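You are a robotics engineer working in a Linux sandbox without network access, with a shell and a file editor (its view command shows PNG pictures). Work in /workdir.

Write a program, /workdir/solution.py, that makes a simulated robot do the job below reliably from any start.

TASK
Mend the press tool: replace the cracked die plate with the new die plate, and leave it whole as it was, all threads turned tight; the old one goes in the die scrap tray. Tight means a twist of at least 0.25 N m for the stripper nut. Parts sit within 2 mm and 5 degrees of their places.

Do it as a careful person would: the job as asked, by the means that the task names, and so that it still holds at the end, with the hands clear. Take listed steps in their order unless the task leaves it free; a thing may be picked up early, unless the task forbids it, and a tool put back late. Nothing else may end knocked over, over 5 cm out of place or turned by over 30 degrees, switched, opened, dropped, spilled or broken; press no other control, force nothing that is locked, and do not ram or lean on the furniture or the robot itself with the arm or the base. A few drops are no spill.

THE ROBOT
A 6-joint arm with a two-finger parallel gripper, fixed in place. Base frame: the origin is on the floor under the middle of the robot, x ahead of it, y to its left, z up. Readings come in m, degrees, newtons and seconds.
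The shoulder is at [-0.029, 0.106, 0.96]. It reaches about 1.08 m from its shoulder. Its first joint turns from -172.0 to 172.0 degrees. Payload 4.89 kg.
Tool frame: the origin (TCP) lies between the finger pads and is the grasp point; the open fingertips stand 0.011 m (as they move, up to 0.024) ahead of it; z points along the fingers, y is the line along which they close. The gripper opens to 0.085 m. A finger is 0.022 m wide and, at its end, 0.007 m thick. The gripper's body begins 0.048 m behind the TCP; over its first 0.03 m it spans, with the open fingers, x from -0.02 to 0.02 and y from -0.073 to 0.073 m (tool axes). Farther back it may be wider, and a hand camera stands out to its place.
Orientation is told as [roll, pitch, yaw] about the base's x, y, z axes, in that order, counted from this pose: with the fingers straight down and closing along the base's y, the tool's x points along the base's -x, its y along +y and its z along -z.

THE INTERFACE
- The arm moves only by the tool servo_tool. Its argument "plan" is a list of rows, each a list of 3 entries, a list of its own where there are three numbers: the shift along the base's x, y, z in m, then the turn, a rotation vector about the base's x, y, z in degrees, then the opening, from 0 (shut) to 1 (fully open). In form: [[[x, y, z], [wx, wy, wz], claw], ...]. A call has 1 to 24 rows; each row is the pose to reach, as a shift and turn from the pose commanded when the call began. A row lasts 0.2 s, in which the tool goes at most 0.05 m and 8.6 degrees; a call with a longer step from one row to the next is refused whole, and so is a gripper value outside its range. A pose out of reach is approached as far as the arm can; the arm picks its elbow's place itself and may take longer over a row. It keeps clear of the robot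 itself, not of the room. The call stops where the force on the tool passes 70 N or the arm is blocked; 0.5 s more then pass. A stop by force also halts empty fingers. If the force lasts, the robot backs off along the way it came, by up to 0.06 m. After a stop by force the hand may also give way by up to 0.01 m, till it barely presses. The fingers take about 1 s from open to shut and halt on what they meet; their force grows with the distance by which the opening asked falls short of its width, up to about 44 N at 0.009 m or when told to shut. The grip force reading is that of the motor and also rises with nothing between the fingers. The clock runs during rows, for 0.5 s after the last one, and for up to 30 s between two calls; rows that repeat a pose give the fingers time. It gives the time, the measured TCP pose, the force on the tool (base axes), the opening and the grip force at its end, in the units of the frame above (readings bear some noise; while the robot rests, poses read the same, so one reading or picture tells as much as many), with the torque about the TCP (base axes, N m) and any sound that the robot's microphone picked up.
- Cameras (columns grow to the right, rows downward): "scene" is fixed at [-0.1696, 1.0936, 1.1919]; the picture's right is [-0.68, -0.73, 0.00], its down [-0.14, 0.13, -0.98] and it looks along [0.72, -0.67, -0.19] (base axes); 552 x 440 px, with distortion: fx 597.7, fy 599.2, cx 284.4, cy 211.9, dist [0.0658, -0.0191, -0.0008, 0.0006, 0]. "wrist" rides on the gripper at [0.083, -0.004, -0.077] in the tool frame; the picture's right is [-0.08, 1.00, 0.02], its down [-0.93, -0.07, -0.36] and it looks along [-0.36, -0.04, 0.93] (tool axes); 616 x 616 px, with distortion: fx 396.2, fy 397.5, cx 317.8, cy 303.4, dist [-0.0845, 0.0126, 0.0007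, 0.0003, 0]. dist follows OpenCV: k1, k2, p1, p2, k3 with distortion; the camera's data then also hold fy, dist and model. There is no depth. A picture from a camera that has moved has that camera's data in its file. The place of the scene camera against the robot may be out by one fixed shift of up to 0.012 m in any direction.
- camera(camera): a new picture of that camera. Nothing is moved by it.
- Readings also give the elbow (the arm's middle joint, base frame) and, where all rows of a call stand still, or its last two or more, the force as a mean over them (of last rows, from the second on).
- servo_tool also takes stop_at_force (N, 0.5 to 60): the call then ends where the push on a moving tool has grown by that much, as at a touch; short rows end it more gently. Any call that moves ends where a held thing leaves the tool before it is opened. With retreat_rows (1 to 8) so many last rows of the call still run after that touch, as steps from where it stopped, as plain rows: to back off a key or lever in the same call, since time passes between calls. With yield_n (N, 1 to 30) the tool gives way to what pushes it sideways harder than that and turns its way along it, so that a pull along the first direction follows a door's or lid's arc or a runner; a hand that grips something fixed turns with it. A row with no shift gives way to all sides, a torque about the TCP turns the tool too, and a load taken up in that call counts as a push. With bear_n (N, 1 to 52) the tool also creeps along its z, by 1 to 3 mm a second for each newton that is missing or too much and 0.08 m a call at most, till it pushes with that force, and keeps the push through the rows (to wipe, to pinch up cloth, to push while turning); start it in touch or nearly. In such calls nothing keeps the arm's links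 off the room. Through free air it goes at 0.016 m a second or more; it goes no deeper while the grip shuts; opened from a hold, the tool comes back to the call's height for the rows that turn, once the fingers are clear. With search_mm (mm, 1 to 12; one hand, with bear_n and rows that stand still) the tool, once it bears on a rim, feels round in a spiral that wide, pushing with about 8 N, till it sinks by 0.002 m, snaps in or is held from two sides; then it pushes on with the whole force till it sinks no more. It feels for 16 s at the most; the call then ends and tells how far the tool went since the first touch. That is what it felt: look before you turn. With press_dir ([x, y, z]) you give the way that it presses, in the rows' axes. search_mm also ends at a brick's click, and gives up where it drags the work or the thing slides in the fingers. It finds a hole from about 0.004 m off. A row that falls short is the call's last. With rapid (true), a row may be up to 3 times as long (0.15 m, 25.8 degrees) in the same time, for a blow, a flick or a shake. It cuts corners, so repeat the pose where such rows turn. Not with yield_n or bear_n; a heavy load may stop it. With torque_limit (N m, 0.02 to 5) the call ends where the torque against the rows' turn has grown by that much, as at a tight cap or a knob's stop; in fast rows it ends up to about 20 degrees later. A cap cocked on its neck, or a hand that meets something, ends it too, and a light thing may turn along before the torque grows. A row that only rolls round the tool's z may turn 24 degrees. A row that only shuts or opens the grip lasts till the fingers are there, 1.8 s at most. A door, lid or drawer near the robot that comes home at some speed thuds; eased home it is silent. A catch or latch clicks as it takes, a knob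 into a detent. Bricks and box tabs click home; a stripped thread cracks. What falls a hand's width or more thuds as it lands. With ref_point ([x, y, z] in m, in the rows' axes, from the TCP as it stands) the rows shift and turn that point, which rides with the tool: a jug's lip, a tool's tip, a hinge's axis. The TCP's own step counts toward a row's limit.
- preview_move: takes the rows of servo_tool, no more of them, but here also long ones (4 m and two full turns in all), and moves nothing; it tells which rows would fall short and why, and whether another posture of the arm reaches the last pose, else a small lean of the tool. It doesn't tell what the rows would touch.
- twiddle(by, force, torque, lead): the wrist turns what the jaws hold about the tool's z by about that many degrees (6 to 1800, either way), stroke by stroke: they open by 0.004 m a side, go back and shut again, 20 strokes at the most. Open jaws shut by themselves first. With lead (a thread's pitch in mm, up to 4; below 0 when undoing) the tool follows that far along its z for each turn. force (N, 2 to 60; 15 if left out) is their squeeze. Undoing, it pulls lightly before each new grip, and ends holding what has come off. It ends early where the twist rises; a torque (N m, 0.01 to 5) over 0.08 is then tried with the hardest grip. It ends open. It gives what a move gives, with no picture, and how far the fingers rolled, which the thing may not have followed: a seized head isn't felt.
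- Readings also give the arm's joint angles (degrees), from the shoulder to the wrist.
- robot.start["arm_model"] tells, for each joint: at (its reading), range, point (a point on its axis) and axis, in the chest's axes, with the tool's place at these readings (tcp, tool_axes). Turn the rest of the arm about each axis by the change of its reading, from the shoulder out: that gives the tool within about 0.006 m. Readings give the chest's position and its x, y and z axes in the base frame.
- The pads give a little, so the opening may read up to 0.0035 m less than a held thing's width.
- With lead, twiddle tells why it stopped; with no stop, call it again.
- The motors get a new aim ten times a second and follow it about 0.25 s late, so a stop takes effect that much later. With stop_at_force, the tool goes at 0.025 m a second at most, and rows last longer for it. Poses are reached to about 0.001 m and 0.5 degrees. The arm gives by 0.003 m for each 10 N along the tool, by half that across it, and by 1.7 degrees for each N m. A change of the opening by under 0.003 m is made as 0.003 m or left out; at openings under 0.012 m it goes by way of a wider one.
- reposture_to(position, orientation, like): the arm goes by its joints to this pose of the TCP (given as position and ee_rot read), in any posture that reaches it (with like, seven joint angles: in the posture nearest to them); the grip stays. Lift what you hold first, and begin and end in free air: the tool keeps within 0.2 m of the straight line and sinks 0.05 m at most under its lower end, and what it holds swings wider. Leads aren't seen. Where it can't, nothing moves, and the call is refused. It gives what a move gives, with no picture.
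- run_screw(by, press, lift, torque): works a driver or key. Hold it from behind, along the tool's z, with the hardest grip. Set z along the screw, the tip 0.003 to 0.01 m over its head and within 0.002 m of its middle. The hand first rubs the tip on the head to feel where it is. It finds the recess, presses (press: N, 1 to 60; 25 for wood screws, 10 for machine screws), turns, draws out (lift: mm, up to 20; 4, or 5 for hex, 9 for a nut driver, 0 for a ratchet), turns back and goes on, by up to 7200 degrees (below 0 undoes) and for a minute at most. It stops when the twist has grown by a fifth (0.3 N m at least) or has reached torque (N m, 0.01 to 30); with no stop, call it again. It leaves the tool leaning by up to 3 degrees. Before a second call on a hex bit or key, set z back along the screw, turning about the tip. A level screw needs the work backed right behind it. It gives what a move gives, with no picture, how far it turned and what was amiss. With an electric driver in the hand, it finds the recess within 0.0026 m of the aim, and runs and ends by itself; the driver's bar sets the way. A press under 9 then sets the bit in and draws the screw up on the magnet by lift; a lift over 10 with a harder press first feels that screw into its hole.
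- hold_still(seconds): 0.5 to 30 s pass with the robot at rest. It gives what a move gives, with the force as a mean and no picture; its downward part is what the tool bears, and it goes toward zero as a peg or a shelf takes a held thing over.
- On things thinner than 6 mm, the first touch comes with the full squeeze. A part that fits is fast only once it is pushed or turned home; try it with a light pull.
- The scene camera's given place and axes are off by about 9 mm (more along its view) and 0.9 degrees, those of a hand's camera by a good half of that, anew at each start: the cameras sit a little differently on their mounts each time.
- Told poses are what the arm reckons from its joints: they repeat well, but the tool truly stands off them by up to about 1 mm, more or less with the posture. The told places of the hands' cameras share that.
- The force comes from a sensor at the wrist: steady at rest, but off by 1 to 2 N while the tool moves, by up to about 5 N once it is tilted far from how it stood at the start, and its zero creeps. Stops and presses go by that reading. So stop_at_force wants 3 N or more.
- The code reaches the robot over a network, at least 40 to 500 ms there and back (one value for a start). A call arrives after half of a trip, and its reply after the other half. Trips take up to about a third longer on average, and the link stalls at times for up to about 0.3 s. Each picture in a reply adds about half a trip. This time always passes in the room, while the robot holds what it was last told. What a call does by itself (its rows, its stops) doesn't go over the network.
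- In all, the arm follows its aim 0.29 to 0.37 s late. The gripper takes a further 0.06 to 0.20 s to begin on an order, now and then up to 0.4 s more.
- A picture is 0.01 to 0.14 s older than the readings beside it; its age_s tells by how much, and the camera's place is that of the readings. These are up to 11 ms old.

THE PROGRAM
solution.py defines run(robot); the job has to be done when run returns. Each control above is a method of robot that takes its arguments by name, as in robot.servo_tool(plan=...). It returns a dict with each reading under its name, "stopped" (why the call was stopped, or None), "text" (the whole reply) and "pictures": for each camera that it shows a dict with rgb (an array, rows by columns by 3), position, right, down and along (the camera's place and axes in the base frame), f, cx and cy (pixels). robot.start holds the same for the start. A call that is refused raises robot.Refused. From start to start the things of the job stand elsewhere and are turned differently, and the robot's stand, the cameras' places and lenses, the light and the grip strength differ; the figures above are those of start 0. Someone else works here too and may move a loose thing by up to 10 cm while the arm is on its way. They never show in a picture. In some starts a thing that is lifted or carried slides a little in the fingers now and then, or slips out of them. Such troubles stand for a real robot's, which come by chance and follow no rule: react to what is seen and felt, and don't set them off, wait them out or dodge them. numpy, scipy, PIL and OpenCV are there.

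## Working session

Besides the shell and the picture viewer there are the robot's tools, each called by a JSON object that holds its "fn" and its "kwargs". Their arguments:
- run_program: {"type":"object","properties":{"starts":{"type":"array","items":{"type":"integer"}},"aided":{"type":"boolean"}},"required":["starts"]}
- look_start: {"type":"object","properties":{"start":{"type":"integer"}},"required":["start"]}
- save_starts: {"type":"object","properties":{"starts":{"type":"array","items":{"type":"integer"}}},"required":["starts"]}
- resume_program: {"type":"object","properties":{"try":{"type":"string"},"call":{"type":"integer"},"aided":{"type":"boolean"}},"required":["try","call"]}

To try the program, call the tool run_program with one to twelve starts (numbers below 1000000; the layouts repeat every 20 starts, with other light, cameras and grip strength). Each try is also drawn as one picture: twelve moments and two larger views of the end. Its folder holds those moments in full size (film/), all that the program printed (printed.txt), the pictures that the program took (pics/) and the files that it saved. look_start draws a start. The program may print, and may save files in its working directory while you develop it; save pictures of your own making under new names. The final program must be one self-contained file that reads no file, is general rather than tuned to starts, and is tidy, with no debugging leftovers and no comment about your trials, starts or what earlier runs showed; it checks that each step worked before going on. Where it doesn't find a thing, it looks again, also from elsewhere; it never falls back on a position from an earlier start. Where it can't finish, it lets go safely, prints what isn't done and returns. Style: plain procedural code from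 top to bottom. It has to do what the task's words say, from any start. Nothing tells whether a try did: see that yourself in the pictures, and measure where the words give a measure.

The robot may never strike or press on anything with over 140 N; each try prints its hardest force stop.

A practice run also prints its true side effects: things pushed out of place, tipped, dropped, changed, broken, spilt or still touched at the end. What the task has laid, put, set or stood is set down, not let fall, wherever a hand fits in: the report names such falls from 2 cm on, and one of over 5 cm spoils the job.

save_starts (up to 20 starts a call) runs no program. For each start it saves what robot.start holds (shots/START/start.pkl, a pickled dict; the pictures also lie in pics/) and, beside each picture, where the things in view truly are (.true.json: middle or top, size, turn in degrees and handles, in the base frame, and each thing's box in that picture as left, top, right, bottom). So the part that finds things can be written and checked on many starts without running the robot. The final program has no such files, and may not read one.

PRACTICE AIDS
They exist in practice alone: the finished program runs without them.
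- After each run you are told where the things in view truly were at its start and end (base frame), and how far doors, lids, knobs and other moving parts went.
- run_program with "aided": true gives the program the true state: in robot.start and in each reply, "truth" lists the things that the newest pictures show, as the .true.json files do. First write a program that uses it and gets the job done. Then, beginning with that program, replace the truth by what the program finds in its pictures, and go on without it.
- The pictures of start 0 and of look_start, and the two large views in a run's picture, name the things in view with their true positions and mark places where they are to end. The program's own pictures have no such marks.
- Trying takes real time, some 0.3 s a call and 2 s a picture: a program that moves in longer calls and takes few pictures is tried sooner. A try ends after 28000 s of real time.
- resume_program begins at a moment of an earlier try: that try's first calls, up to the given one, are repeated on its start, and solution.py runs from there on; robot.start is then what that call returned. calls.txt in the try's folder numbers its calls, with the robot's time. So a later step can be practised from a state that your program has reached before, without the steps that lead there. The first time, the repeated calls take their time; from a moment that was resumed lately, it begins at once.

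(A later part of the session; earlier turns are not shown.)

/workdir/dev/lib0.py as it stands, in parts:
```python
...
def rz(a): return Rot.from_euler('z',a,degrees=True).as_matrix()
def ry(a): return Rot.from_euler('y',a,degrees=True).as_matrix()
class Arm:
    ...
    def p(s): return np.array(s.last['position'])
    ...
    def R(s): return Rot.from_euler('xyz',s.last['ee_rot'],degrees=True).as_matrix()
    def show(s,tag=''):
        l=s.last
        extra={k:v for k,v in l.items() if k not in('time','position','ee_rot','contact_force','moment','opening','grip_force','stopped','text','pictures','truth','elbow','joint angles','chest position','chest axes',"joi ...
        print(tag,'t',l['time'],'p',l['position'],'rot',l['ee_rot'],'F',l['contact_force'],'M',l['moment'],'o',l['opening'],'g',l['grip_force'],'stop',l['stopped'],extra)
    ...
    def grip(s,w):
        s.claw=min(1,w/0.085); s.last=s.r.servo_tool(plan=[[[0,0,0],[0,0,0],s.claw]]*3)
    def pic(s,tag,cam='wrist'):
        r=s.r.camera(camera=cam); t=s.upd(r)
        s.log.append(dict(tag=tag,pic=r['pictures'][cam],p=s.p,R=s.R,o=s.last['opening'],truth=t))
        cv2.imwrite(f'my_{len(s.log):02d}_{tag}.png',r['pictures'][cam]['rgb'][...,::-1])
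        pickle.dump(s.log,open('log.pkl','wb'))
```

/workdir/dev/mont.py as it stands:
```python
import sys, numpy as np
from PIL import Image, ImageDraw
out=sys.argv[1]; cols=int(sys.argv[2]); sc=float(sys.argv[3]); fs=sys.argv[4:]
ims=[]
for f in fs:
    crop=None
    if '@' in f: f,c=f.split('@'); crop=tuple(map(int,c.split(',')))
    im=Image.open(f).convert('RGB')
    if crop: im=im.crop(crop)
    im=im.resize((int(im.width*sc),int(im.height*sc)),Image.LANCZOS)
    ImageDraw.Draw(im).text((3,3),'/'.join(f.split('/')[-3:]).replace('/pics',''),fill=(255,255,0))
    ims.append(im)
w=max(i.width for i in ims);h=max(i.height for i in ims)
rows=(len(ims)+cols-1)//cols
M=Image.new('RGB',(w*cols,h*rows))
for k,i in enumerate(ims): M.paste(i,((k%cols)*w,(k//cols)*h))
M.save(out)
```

```bash
cd /workdir; R=runs/004_start0; sed -e 's/stopped in row.*/STOP/' $R/printed.txt | cut -c1-230 | head -75; ls $R | tr '\n' ' '
```

```text
set t 304.1 p [0.6644, 0.4491, 0.7714] rot [0.0, 0.1, -13.0] F [0.3, -0.4, 1.0] M [0.07, 0.02, 0.01] o 0.0229 g 44.0 stop STOP
    [([0.664, 0.449, 0.751], -13.0, 0), ([0.748, 0.368, 0.802], -103.0, 0)]
nut t 311.0 p [0.7475, 0.369, 0.8233] rot [0.1, 0.0, -12.9] F [1.5, 2.5, 1.6] M [0.0, 0.0, 0.04] o 0.04 g 0.0 stop None {}
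twiddle t 375.1 p [0.7475, 0.3684, 0.8252] rot [-0.4, -0.1, 166.9] F [0.2, -0.3, -0.1] M [0.05, 0.03, -0.01] o 0.0344 g 0.2 stop None {'mean force': [0.11, -0.12, -0.16], 'fingers rolled': -721.0, 'strokes': 6}
[18.2, 48.3, 0.0, 68.4, 116.8, 89.6, -148.7]
twiddle t 441.5 p [0.7478, 0.3684, 0.8275] rot [0.0, -1.0, 166.6] F [0.3, 0.1, -0.2] M [-0.02, 0.07, -0.01] o 0.0344 g 0.1 stop None {'mean force': [0.28, -0.06, -0.11], 'fingers rolled': -720.0, 'strokes': 5}
[18.1, 48.5, 0.0, 67.2, 115.0, 89.5, -148.5]
twiddle t 507.5 p [0.7482, 0.3686, 0.8302] rot [0.6, -0.9, 166.0] F [0.3, -0.3, 0.0] M [0.05, 0.04, -0.01] o 0.0344 g 0.0 stop None {'mean force': [0.19, -0.14, -0.15], 'fingers rolled': -720.0, 'strokes': 5}
[18.3, 48.6, 0.0, 66.6, 114.2, 90.0, -147.7]
twiddle t 526.2 p [0.7472, 0.3685, 0.8358] rot [0.6, -0.8, 166.1] F [0.2, -0.3, -1.0] M [0.04, 0.03, -0.02] o 0.0229 g 43.4 stop it has come off its thread and is still held {'fingers rolled': -180.0, 'strokes': 2}
[18.3, 48.1, 0.0, 66.6, 113.8, 90.0, -147.7]
set t 539.9 p [0.6484, 0.381, 0.7647] rot [-0.1, -0.1, -13.0] F [0.4, 0.5, 0.9] M [-0.08, 0.04, -0.01] o 0.0403 g 0.0 stop STOP
    [([0.664, 0.449, 0.751], -13.0, 0), ([0.901, 0.367, 0.753], -11.0, 68)]
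at t 548.3 p [0.7543, 0.3967, 0.808] rot [-0.1, -0.2, 77.2] F [0.1, 0.3, 0.5] M [-0.04, 0.02, 0.0] o 0.0663 g 0.1 stop None {}
grip t 550.4 p [0.7542, 0.3969, 0.8086] rot [-0.1, -0.2, 77.2] F [0.7, 0.1, 0.2] M [-0.01, 0.11, -0.01] o 0.044 g 43.2 stop None {'mean force': [0.58, 0.11, 0.49]}
lift t 553.0 p [0.7541, 0.3971, 0.8534] rot [0.1, 0.1, 76.8] F [0.0, -0.2, -1.0] M [0.03, 0.0, -0.02] o 0.044 g 43.0 stop None {}
    [([0.754, 0.397, 0.834], -104.0, 0)]
up t 555.2 p [0.754, 0.3973, 0.8923] rot [0.1, 0.1, 76.8] F [0.1, 0.1, -1.3] M [-0.01, 0.03, -0.02] o 0.044 g 43.3 stop None {'mean force': [0.18, 0.02, -1.31]}
set t 560.6 p [0.5929, 0.4966, 0.7669] rot [-0.1, -0.1, 76.8] F [-0.1, 0.1, 1.3] M [-0.01, 0.05, 0.01] o 0.044 g 42.8 stop STOP
    [([0.593, 0.497, 0.747], -104.0, 0)]
at t 568.3 p [0.7541, 0.3974, 0.8004] rot [0.2, 0.0, 76.8] F [0.4, 0.1, 0.3] M [-0.01, 0.07, -0.01] o 0.0663 g 0.1 stop None {}
grip t 570.3 p [0.7542, 0.3973, 0.8003] rot [0.2, 0.0, 76.8] F [0.0, 0.3, 0.4] M [-0.07, 0.02, -0.02] o 0.0477 g 43.3 stop None {'mean force': [0.22, 0.23, 0.39]}
lift t 573.0 p [0.7539, 0.3976, 0.845] rot [0.2, 0.0, 76.8] F [0.0, 0.4, -2.9] M [-0.06, 0.01, -0.04] o 0.0477 g 43.5 stop None {}
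    [([0.754, 0.397, 0.825], -103.0, 0)]
up t 575.4 p [0.7547, 0.3969, 0.8926] rot [-0.4, -0.2, 77.3] F [0.2, 0.0, -2.9] M [0.01, 0.04, -0.03] o 0.0477 g 43.8 stop None {'mean force': [0.14, 0.03, -2.88]}
set t 581.0 p [0.6811, 0.5681, 0.7659] rot [-0.1, -0.1, 77.1] F [0.0, 0.2, -1.7] M [-0.03, 0.01, -0.01] o 0.0477 g 43.4 stop STOP
    [([0.681, 0.568, 0.746], -103.0, 0)]
at t 588.6 p [0.7544, 0.3974, 0.7862] rot [0.0, 0.3, 77.1] F [-0.3, 0.0, 0.2] M [0.0, -0.03, -0.02] o 0.0663 g 0.1 stop None {}
grip t 590.7 p [0.7543, 0.3974, 0.7862] rot [0.1, 0.3, 77.1] F [-1.0, -0.2, 1.4] M [0.07, -0.01, -0.01] o 0.0515 g 42.7 stop None {'mean force': [-0.19, -0.09, 0.53]}
lift t 593.4 p [0.7543, 0.3972, 0.8311] rot [-0.1, -0.1, 77.1] F [0.4, -0.3, -5.2] M [0.03, 0.06, -0.04] o 0.0515 g 43.0 stop None {}
    [([0.755, 0.397, 0.815], -103.0, 0)]
up t 595.7 p [0.7547, 0.3974, 0.8922] rot [-0.1, -0.2, 77.1] F [-0.4, -0.2, -5.0] M [0.03, -0.04, -0.02] o 0.0515 g 43.6 stop None {'mean force': [-0.16, -0.18, -4.93]}
set t 601.6 p [0.5657, 0.3796, 0.765] rot [0.1, 0.0, 77.1] F [0.2, 0.0, -2.4] M [0.07, 0.03, -0.02] o 0.0515 g 43.1 stop STOP
    [([0.566, 0.38, 0.749], -103.0, 0)]
grip t 621.7 p [0.6599, 0.2004, 0.7657] rot [0.1, 0.2, 83.0] F [-0.8, 0.3, 1.2] M [-0.11, -0.03, -0.02] o 0.0515 g 43.8 stop None {'mean force': [0.24, 0.05, 0.49]}
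    [([0.754, 0.397, 0.817], -103.0, 0)]
down t 631.9 p [0.7542, 0.3971, 0.7869] rot [0.1, 0.0, 77.2] F [0.1, -0.1, -3.1] M [-0.01, 0.01, 0.0] o 0.0515 g 43.9 stop STOP
    [([0.754, 0.397, 0.77], -103.0, 0)]
    [([0.754, 0.397, 0.77], -103.0, 0)]
grip t 641.6 p [0.6809, 0.567, 0.7655] rot [0.0, -0.3, 76.9] F [-0.2, -0.2, 2.3] M [-0.12, 0.08, -0.01] o 0.0477 g 43.8 stop None {'mean force': [0.48, 0.24, 0.52]}
    [([0.754, 0.398, 0.814], -103.0, 0)]
down t 650.6 p [0.7543, 0.3967, 0.8002] rot [0.0, 0.0, 77.1] F [0.6, 0.0, -1.7] M [-0.02, 0.08, -0.02] o 0.0477 g 43.6 stop STOP
    [([0.754, 0.398, 0.781], -103.0, 0)]
    [([0.755, 0.398, 0.78], -103.0, 0)]
grip t 660.3 p [0.592, 0.4964, 0.7648] rot [-0.1, 0.1, 77.1] F [0.1, 0.3, 0.8] M [-0.06, 0.01, -0.01] o 0.044 g 43.3 stop None {'mean force': [0.23, 0.33, 0.76]}
    [([0.755, 0.398, 0.817], -103.0, 0)]
down t 668.8 p [0.7544, 0.3967, 0.8072] rot [0.0, -0.2, 77.1] F [0.2, -0.3, 0.9] M [-0.04, 0.06, -0.03] o 0.044 g 42.5 stop STOP
    [([0.755, 0.398, 0.789], -103.0, 0)]
    [([0.755, 0.398, 0.789], -103.0, 0)]
nut on t 686.8 p [0.7604, 0.4262, 0.8314] rot [-0.2, 0.2, -13.0] F [-1.9, -2.1, -2.1] M [0.08, 0.02, 0.0] o 0.0229 g 43.5 stop STOP
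    [([0.761, 0.426, 0.81], -17.0, 0), ([0.901, 0.367, 0.753], -11.0, 68)]
twiddle t 753.6 p [0.7603, 0.4258, 0.8341] rot [0.5, -0.5, -133.2] F [0.7, 0.0, 0.3] M [0.02, 0.1, -0.02] o 0.0344 g 0.0 stop None {'mean force': [0.57, 0.02, 0.1], 'fingers rolled': 1020.0, 'strokes': 7}
[22.1, 53.6, 0.0, 56.6, 110.0, 90.7, 155.3]
    [([0.761, 0.426, 0.807], 40.0, 0), ([0.901, 0.367, 0.753], -11.0, 68)]
twiddle t 818.7 p [0.7613, 0.4261, 0.8311] rot [-0.6, -0.6, -132.8] F [0.5, 0.2, 0.3] M [-0.02, 0.08, -0.01] o 0.0344 g 0.1 stop None {'mean force': [0.6, -0.11, 0.09], 'fingers rolled': 900.0, 'strokes': 6}
[21.8, 54.1, 0.0, 55.9, 109.2, 89.7, 154.6]
    [([0.761, 0.426, 0.804], -144.0, 0), ([0.901, 0.367, 0.753], -11.0, 68)]
twiddle t 869.6 p [0.7612, 0.4262, 0.83] rot [-0.8, 0.6, -55.3] F [0.3, -0.1, 0.1] M [0.03, 0.06, -0.02] o 0.0344 g 0.0 stop the twist at the wrist rose to the torque asked for {'mean force': [0.4, -0.12, -0.06], 'fingers rolled':
[21.8, 54.3, 0.0, 55.9, 109.2, 89.6, 77.0]
    [([0.761, 0.426, 0.802], 85.0, 0), ([0.901, 0.367, 0.753], -11.0, 68)]
nut on t 887.7 p [0.7475, 0.3683, 0.8263] rot [0.3, 0.1, -13.4] F [0.7, 0.6, 0.7] M [-0.08, 0.09, -0.01] o 0.0 g 31.6 stop STOP
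    [([0.761, 0.426, 0.802], 85.0, 0), ([0.901, 0.367, 0.753], -11.0, 68)]
twiddle t 890.1 p [0.7475, 0.3683, 0.8263] rot [0.3, 0.1, -13.4] F [0.6, 0.4, 0.5] M [-0.04, 0.09, -0.01] o 0.0 g 31.5 stop the jaws are shut, and hold nothing {'mean force': [0.65, 0.23, 0.62], 'fingers rolled': 0.0, 'strokes': 0
[18.2, 48.2, 0.0, 68.2, 116.5, 89.7, 31.6]
    [([0.761, 0.426, 0.802], 85.0, 0), ([0.901, 0.367, 0.753], -11.0, 68)]
calls.txt film film.png log.pkl my_01_nut_held.png my_02_nut_parked.png my_03_nut.png my_04_nut_held.png my_05_nut_parked.png my_06_over_strippe.png my_07_at.png my_08_grip.png my_09_lift.png my_10_parked.png my_11_over_stripg.png my_12_at.png my_13_grip.png my_14_lift.png my_15_parked.png my_16_over_cracked.png my_17_at.png my_18_grip.png my_19_lift.png my_20_parked.png my_21_bare.png my_22_bare_side.png my_23_above.png my_24_down.png my_25_placed.png my_26_above.png my_27_down.png my_28_placed.png my_29_above.png my_30_down.png my_31_placed.png my_32_nut_above.png my_33_nut_on.png my_34_tw.png my_35_tw.png my_36_tw.png my_37_nut_above.png my_38_nut_on.png my_39_tw.png pics printed.txt solution.py 
```

```bash
cd /workdir; P=runs/004_start0; python3 dev/mont.py dev/m.png 4 0.8 $P/my_01*.png $P/my_06*.png $P/my_11*.png $P/my_16*.png $P/my_20*.png $P/my_21*.png $P/my_22*.png $P/my_23*.png $P/my_26*.png $P/my_29*.png $P/my_32*.png $P/my_33*.png
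```

```text
(no output)
```

View /workdir/dev/m.png

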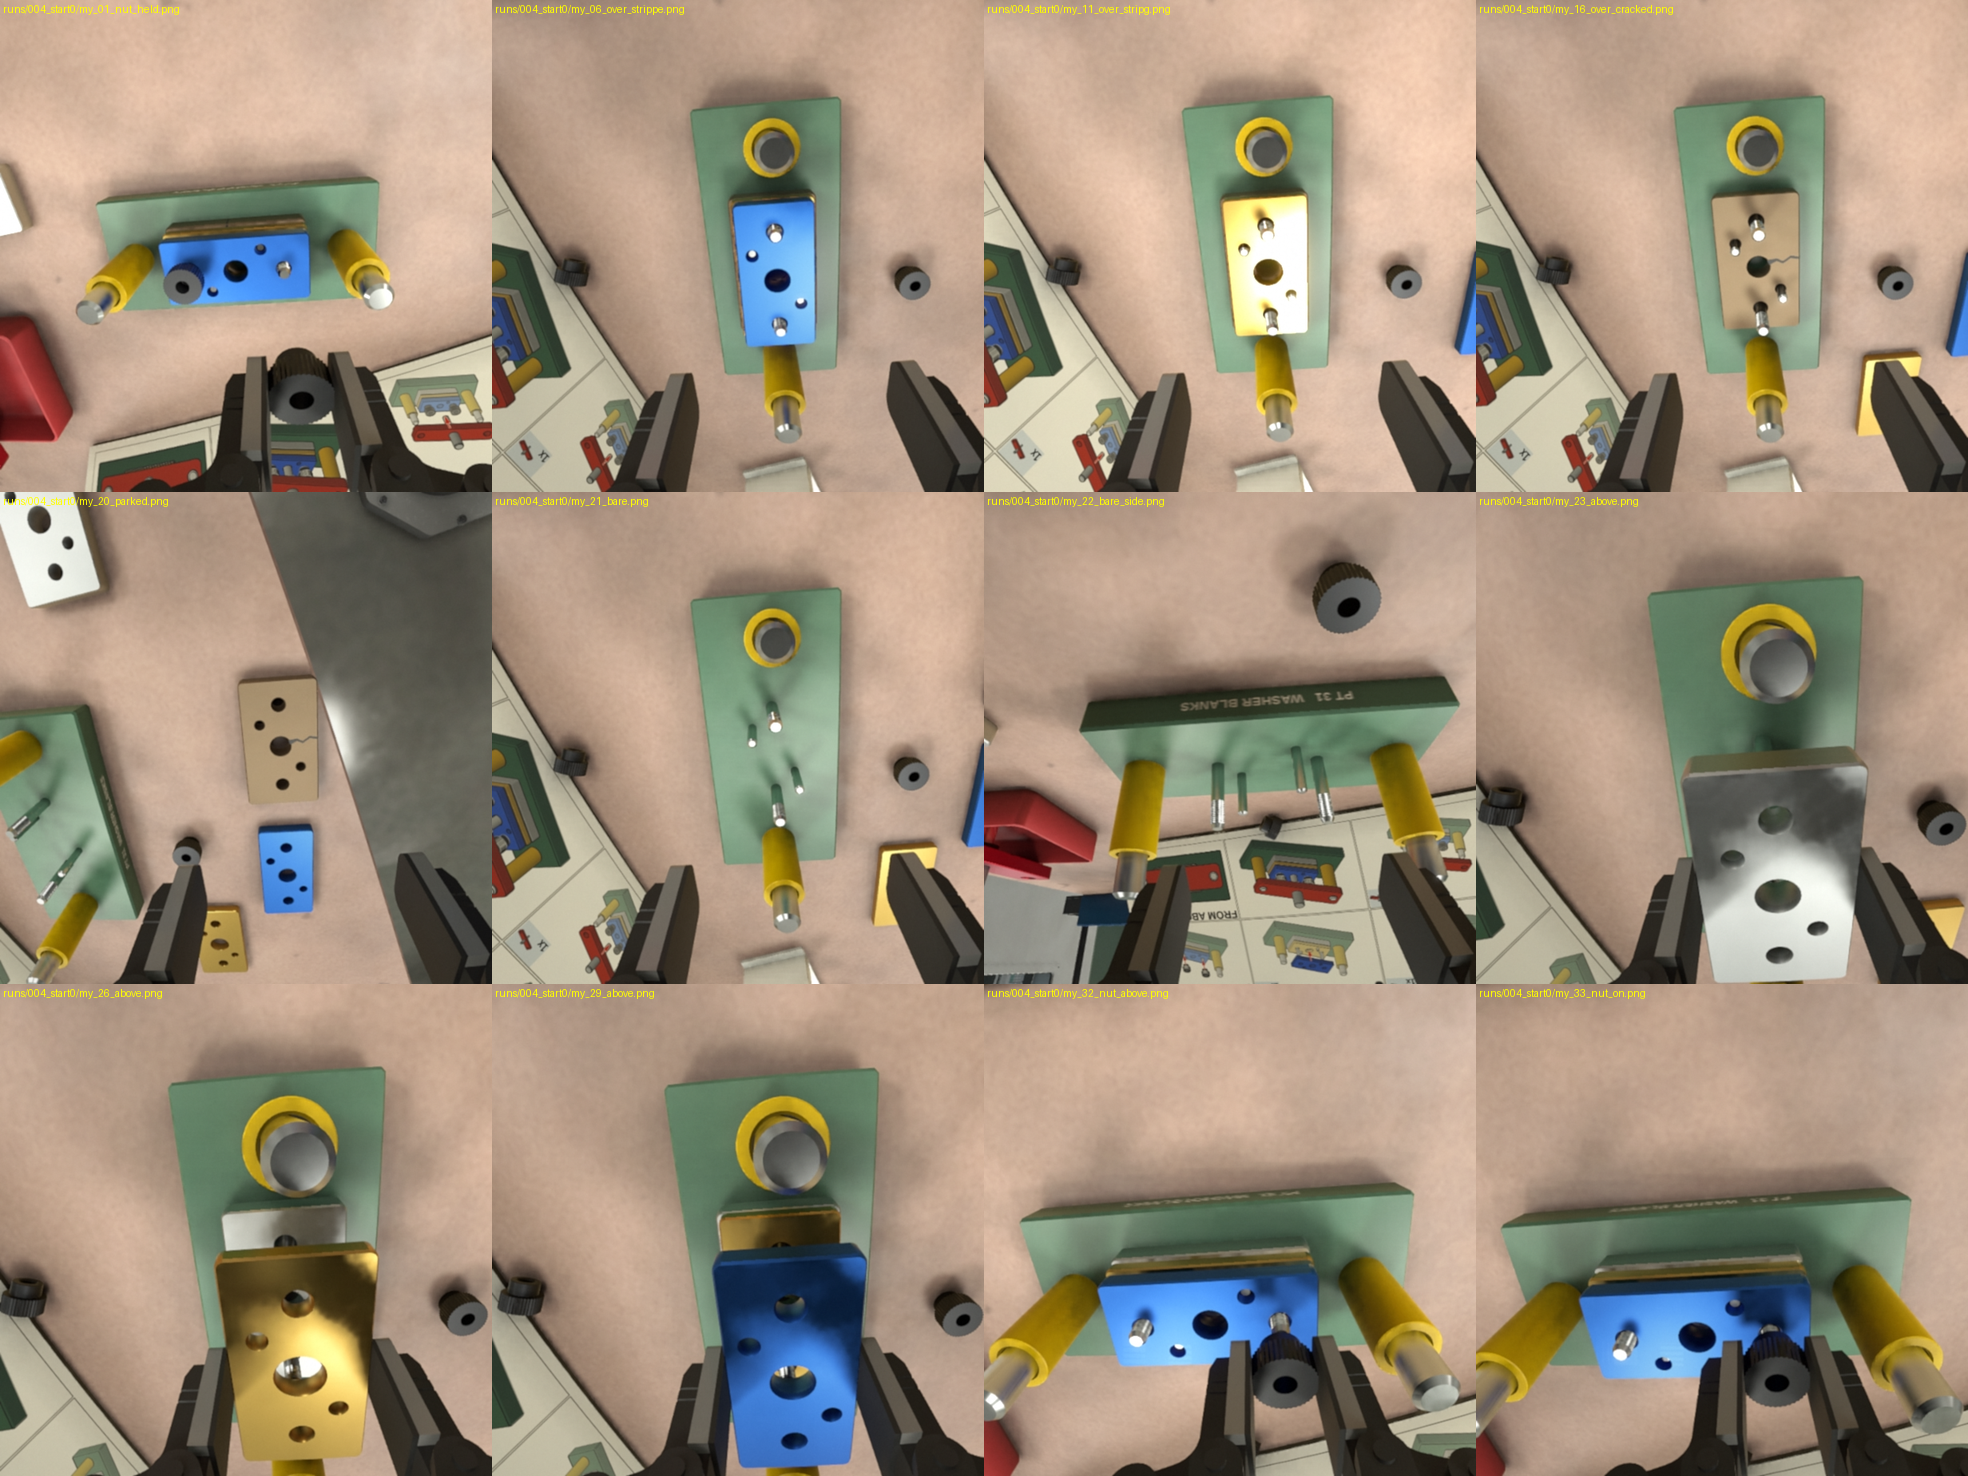

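```bash
cd /workdir
python3 - <<'EOF'
s=open('dev/lib0.py').read()
s=s[:s.index("        s.log.append")]+'''        s.n+=1
        pickle.dump(dict(tag=tag,pic=r['pictures'][cam],p=s.p,R=s.R,o=s.last['opening'],truth=t),open(f'my_{s.n:02d}_{tag}.pkl','wb'))
        return t
'''
open('dev/lib0.py','w').write(s)
EOF
cat dev/lib0.py > solution.py; cat >> solution.py <<'EOF'
def run(robot):
    a=Arm(robot)
    B=a.T['punch bolster'][0]; c=np.array(B['centre']); s=B['size'][0]/0.186
    z0=a.T['new die plate'][0]['foot_top_z'][0]; c[2]=z0
    Z=np.array([0,0,1.])
    az=np.degrees(np.arctan2(c[1],c[0]-0.06)); A=rz(az)
    f=B['yaw']+90; F=rz(f)
    g=f+90 if abs(f+90-az+10)<abs(f-90-az+10) else f-90
    G=rz(g); G2=rz(2*f-g)
    state={}
    def pic(tag):
        t=a.pic(tag)
        for n in ('punch bolster','new die plate','die scrap tray','die shoe','leaflet'):
            if n in t:
                x=t[n][0]; k=(x['centre'],x['yaw'],x['tilt'])
                if n in state and (np.abs(np.array(k[0])-state[n][0]).max()>0.0015 or abs(k[1]-state[n][1])>1): print('   ',tag,n,k,'rel',np.round(a.R.T@(np.array(k[0])-a.p)*1000,1),round(k[1]-a.last['ee_rot'][2]),a.last['opening'])
                state[n]=k
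    for n in ('punch bolster','new die plate','die scrap tray'):
        if n in a.T: x=a.T[n][0]; state[n]=(x['centre'],x['yaw'],x['tilt'])
    def go(*x,**k):
        a.go(*x,**k)
        if (a.last['stopped'] and 'as much as was asked' not in a.last['stopped']) or 'sound' in a.last['text']: a.show('!!')
    for k,dy in enumerate((0,0.22,-0.28)):
        go(c+A@[-0.14-abs(dy)*0.2,dy,0.36],A@ry(10)); pic('survey%d'%k)
    go(c+A@[-0.05,0,0.26],F); pic('cal0')
    go(c+Z*0.18,G2); pic('cal1')
    go(c+Z*0.17,F); pic('cal2')
    go(c+Z*0.18,G); pic('cal3')
    c[:2]=a.T['punch bolster'][0]['centre'][:2]
    a.grip(0.07)
    h=0.078*s+0.021
    go(c+Z*h,G,fix=1); a.grip(0); print('grip',a.last['opening'],a.last['grip_force'],s); pic('bol_grip')
    go(a.p+Z*0.04,G,stop_at_force=30); pic('bol_up')
    go(c+Z*0.18,G); pic('bol_up2')
    tr=a.T['die scrap tray'][0]
    t=np.array(tr['centre']); t[2]=z0; at=np.degrees(np.arctan2(t[1],t[0]-0.06)); Gt=rz((tr['yaw']+90-at+90)%180-90+at)
    go(t+Z*0.18,Gt); pic('bol_over');go(t+Z*0.09,Gt); pic('bol_tray'); go(t+Z*0.03,Gt,stop_at_force=8); a.grip(0.07); go(t+Z*0.18,Gt); pic('bol_parked')
    go(c+Z*0.18,F); go(c+Z*0.15,F); pic('open')
    n=a.T['new die plate'][0]; p=np.array(n['centre']); p[2]=z0; at=np.degrees(np.arctan2(p[1],p[0]-0.06)); Gp=rz((n['yaw']-at+90)%180-90+at)
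    go(p+Z*0.18,Gp); pic('new_hi')
    n=a.T['new die plate'][0]; p=np.array(n['centre']); p[2]=z0;  Gp=rz((n['yaw']-at+90)%180-90+at)
    go(p+Z*0.08,Gp,claw=0.9); pic('new_lo'); go(p+Z*0.0235,Gp); a.grip(0); pic('new_grip'); go(p+Z*0.15,Gp); pic('new_up')
    go(c+Z*0.15,G); pic('new_over'); go(p+Z*0.15,Gp); pic('new_back'); go(p+Z*0.04,Gp); go(p+Z*0.015,Gp,stop_at_force=5); a.grip(0.075); go(p+Z*0.18,Gp); pic('new_parked')
    t[:2]=a.T['punch bolster'][0]['centre'][:2]
    go(t+Z*0.18,Gt); pic('bol_again'); 
    b=a.T['punch bolster'][0]
    if b['tilt']>3: return
    t[:2]=b['centre'][:2]
    go([t[0],t[1],b['centre'][2]-0.087*s+h],Gt,fix=1); a.grip(0); go(t+Z*0.18,Gt); pic('bol_up3'); go(c+Z*0.18,G); go(c+Z*(h+0.03),G,fix=1); pic('bol_above')
    go(c+Z*(h-0.003),G,stop_at_force=10); pic('bol_down'); a.grip(0.07); go(c+Z*0.18,G); pic('end')
EOF
```

```text
(no output)
```

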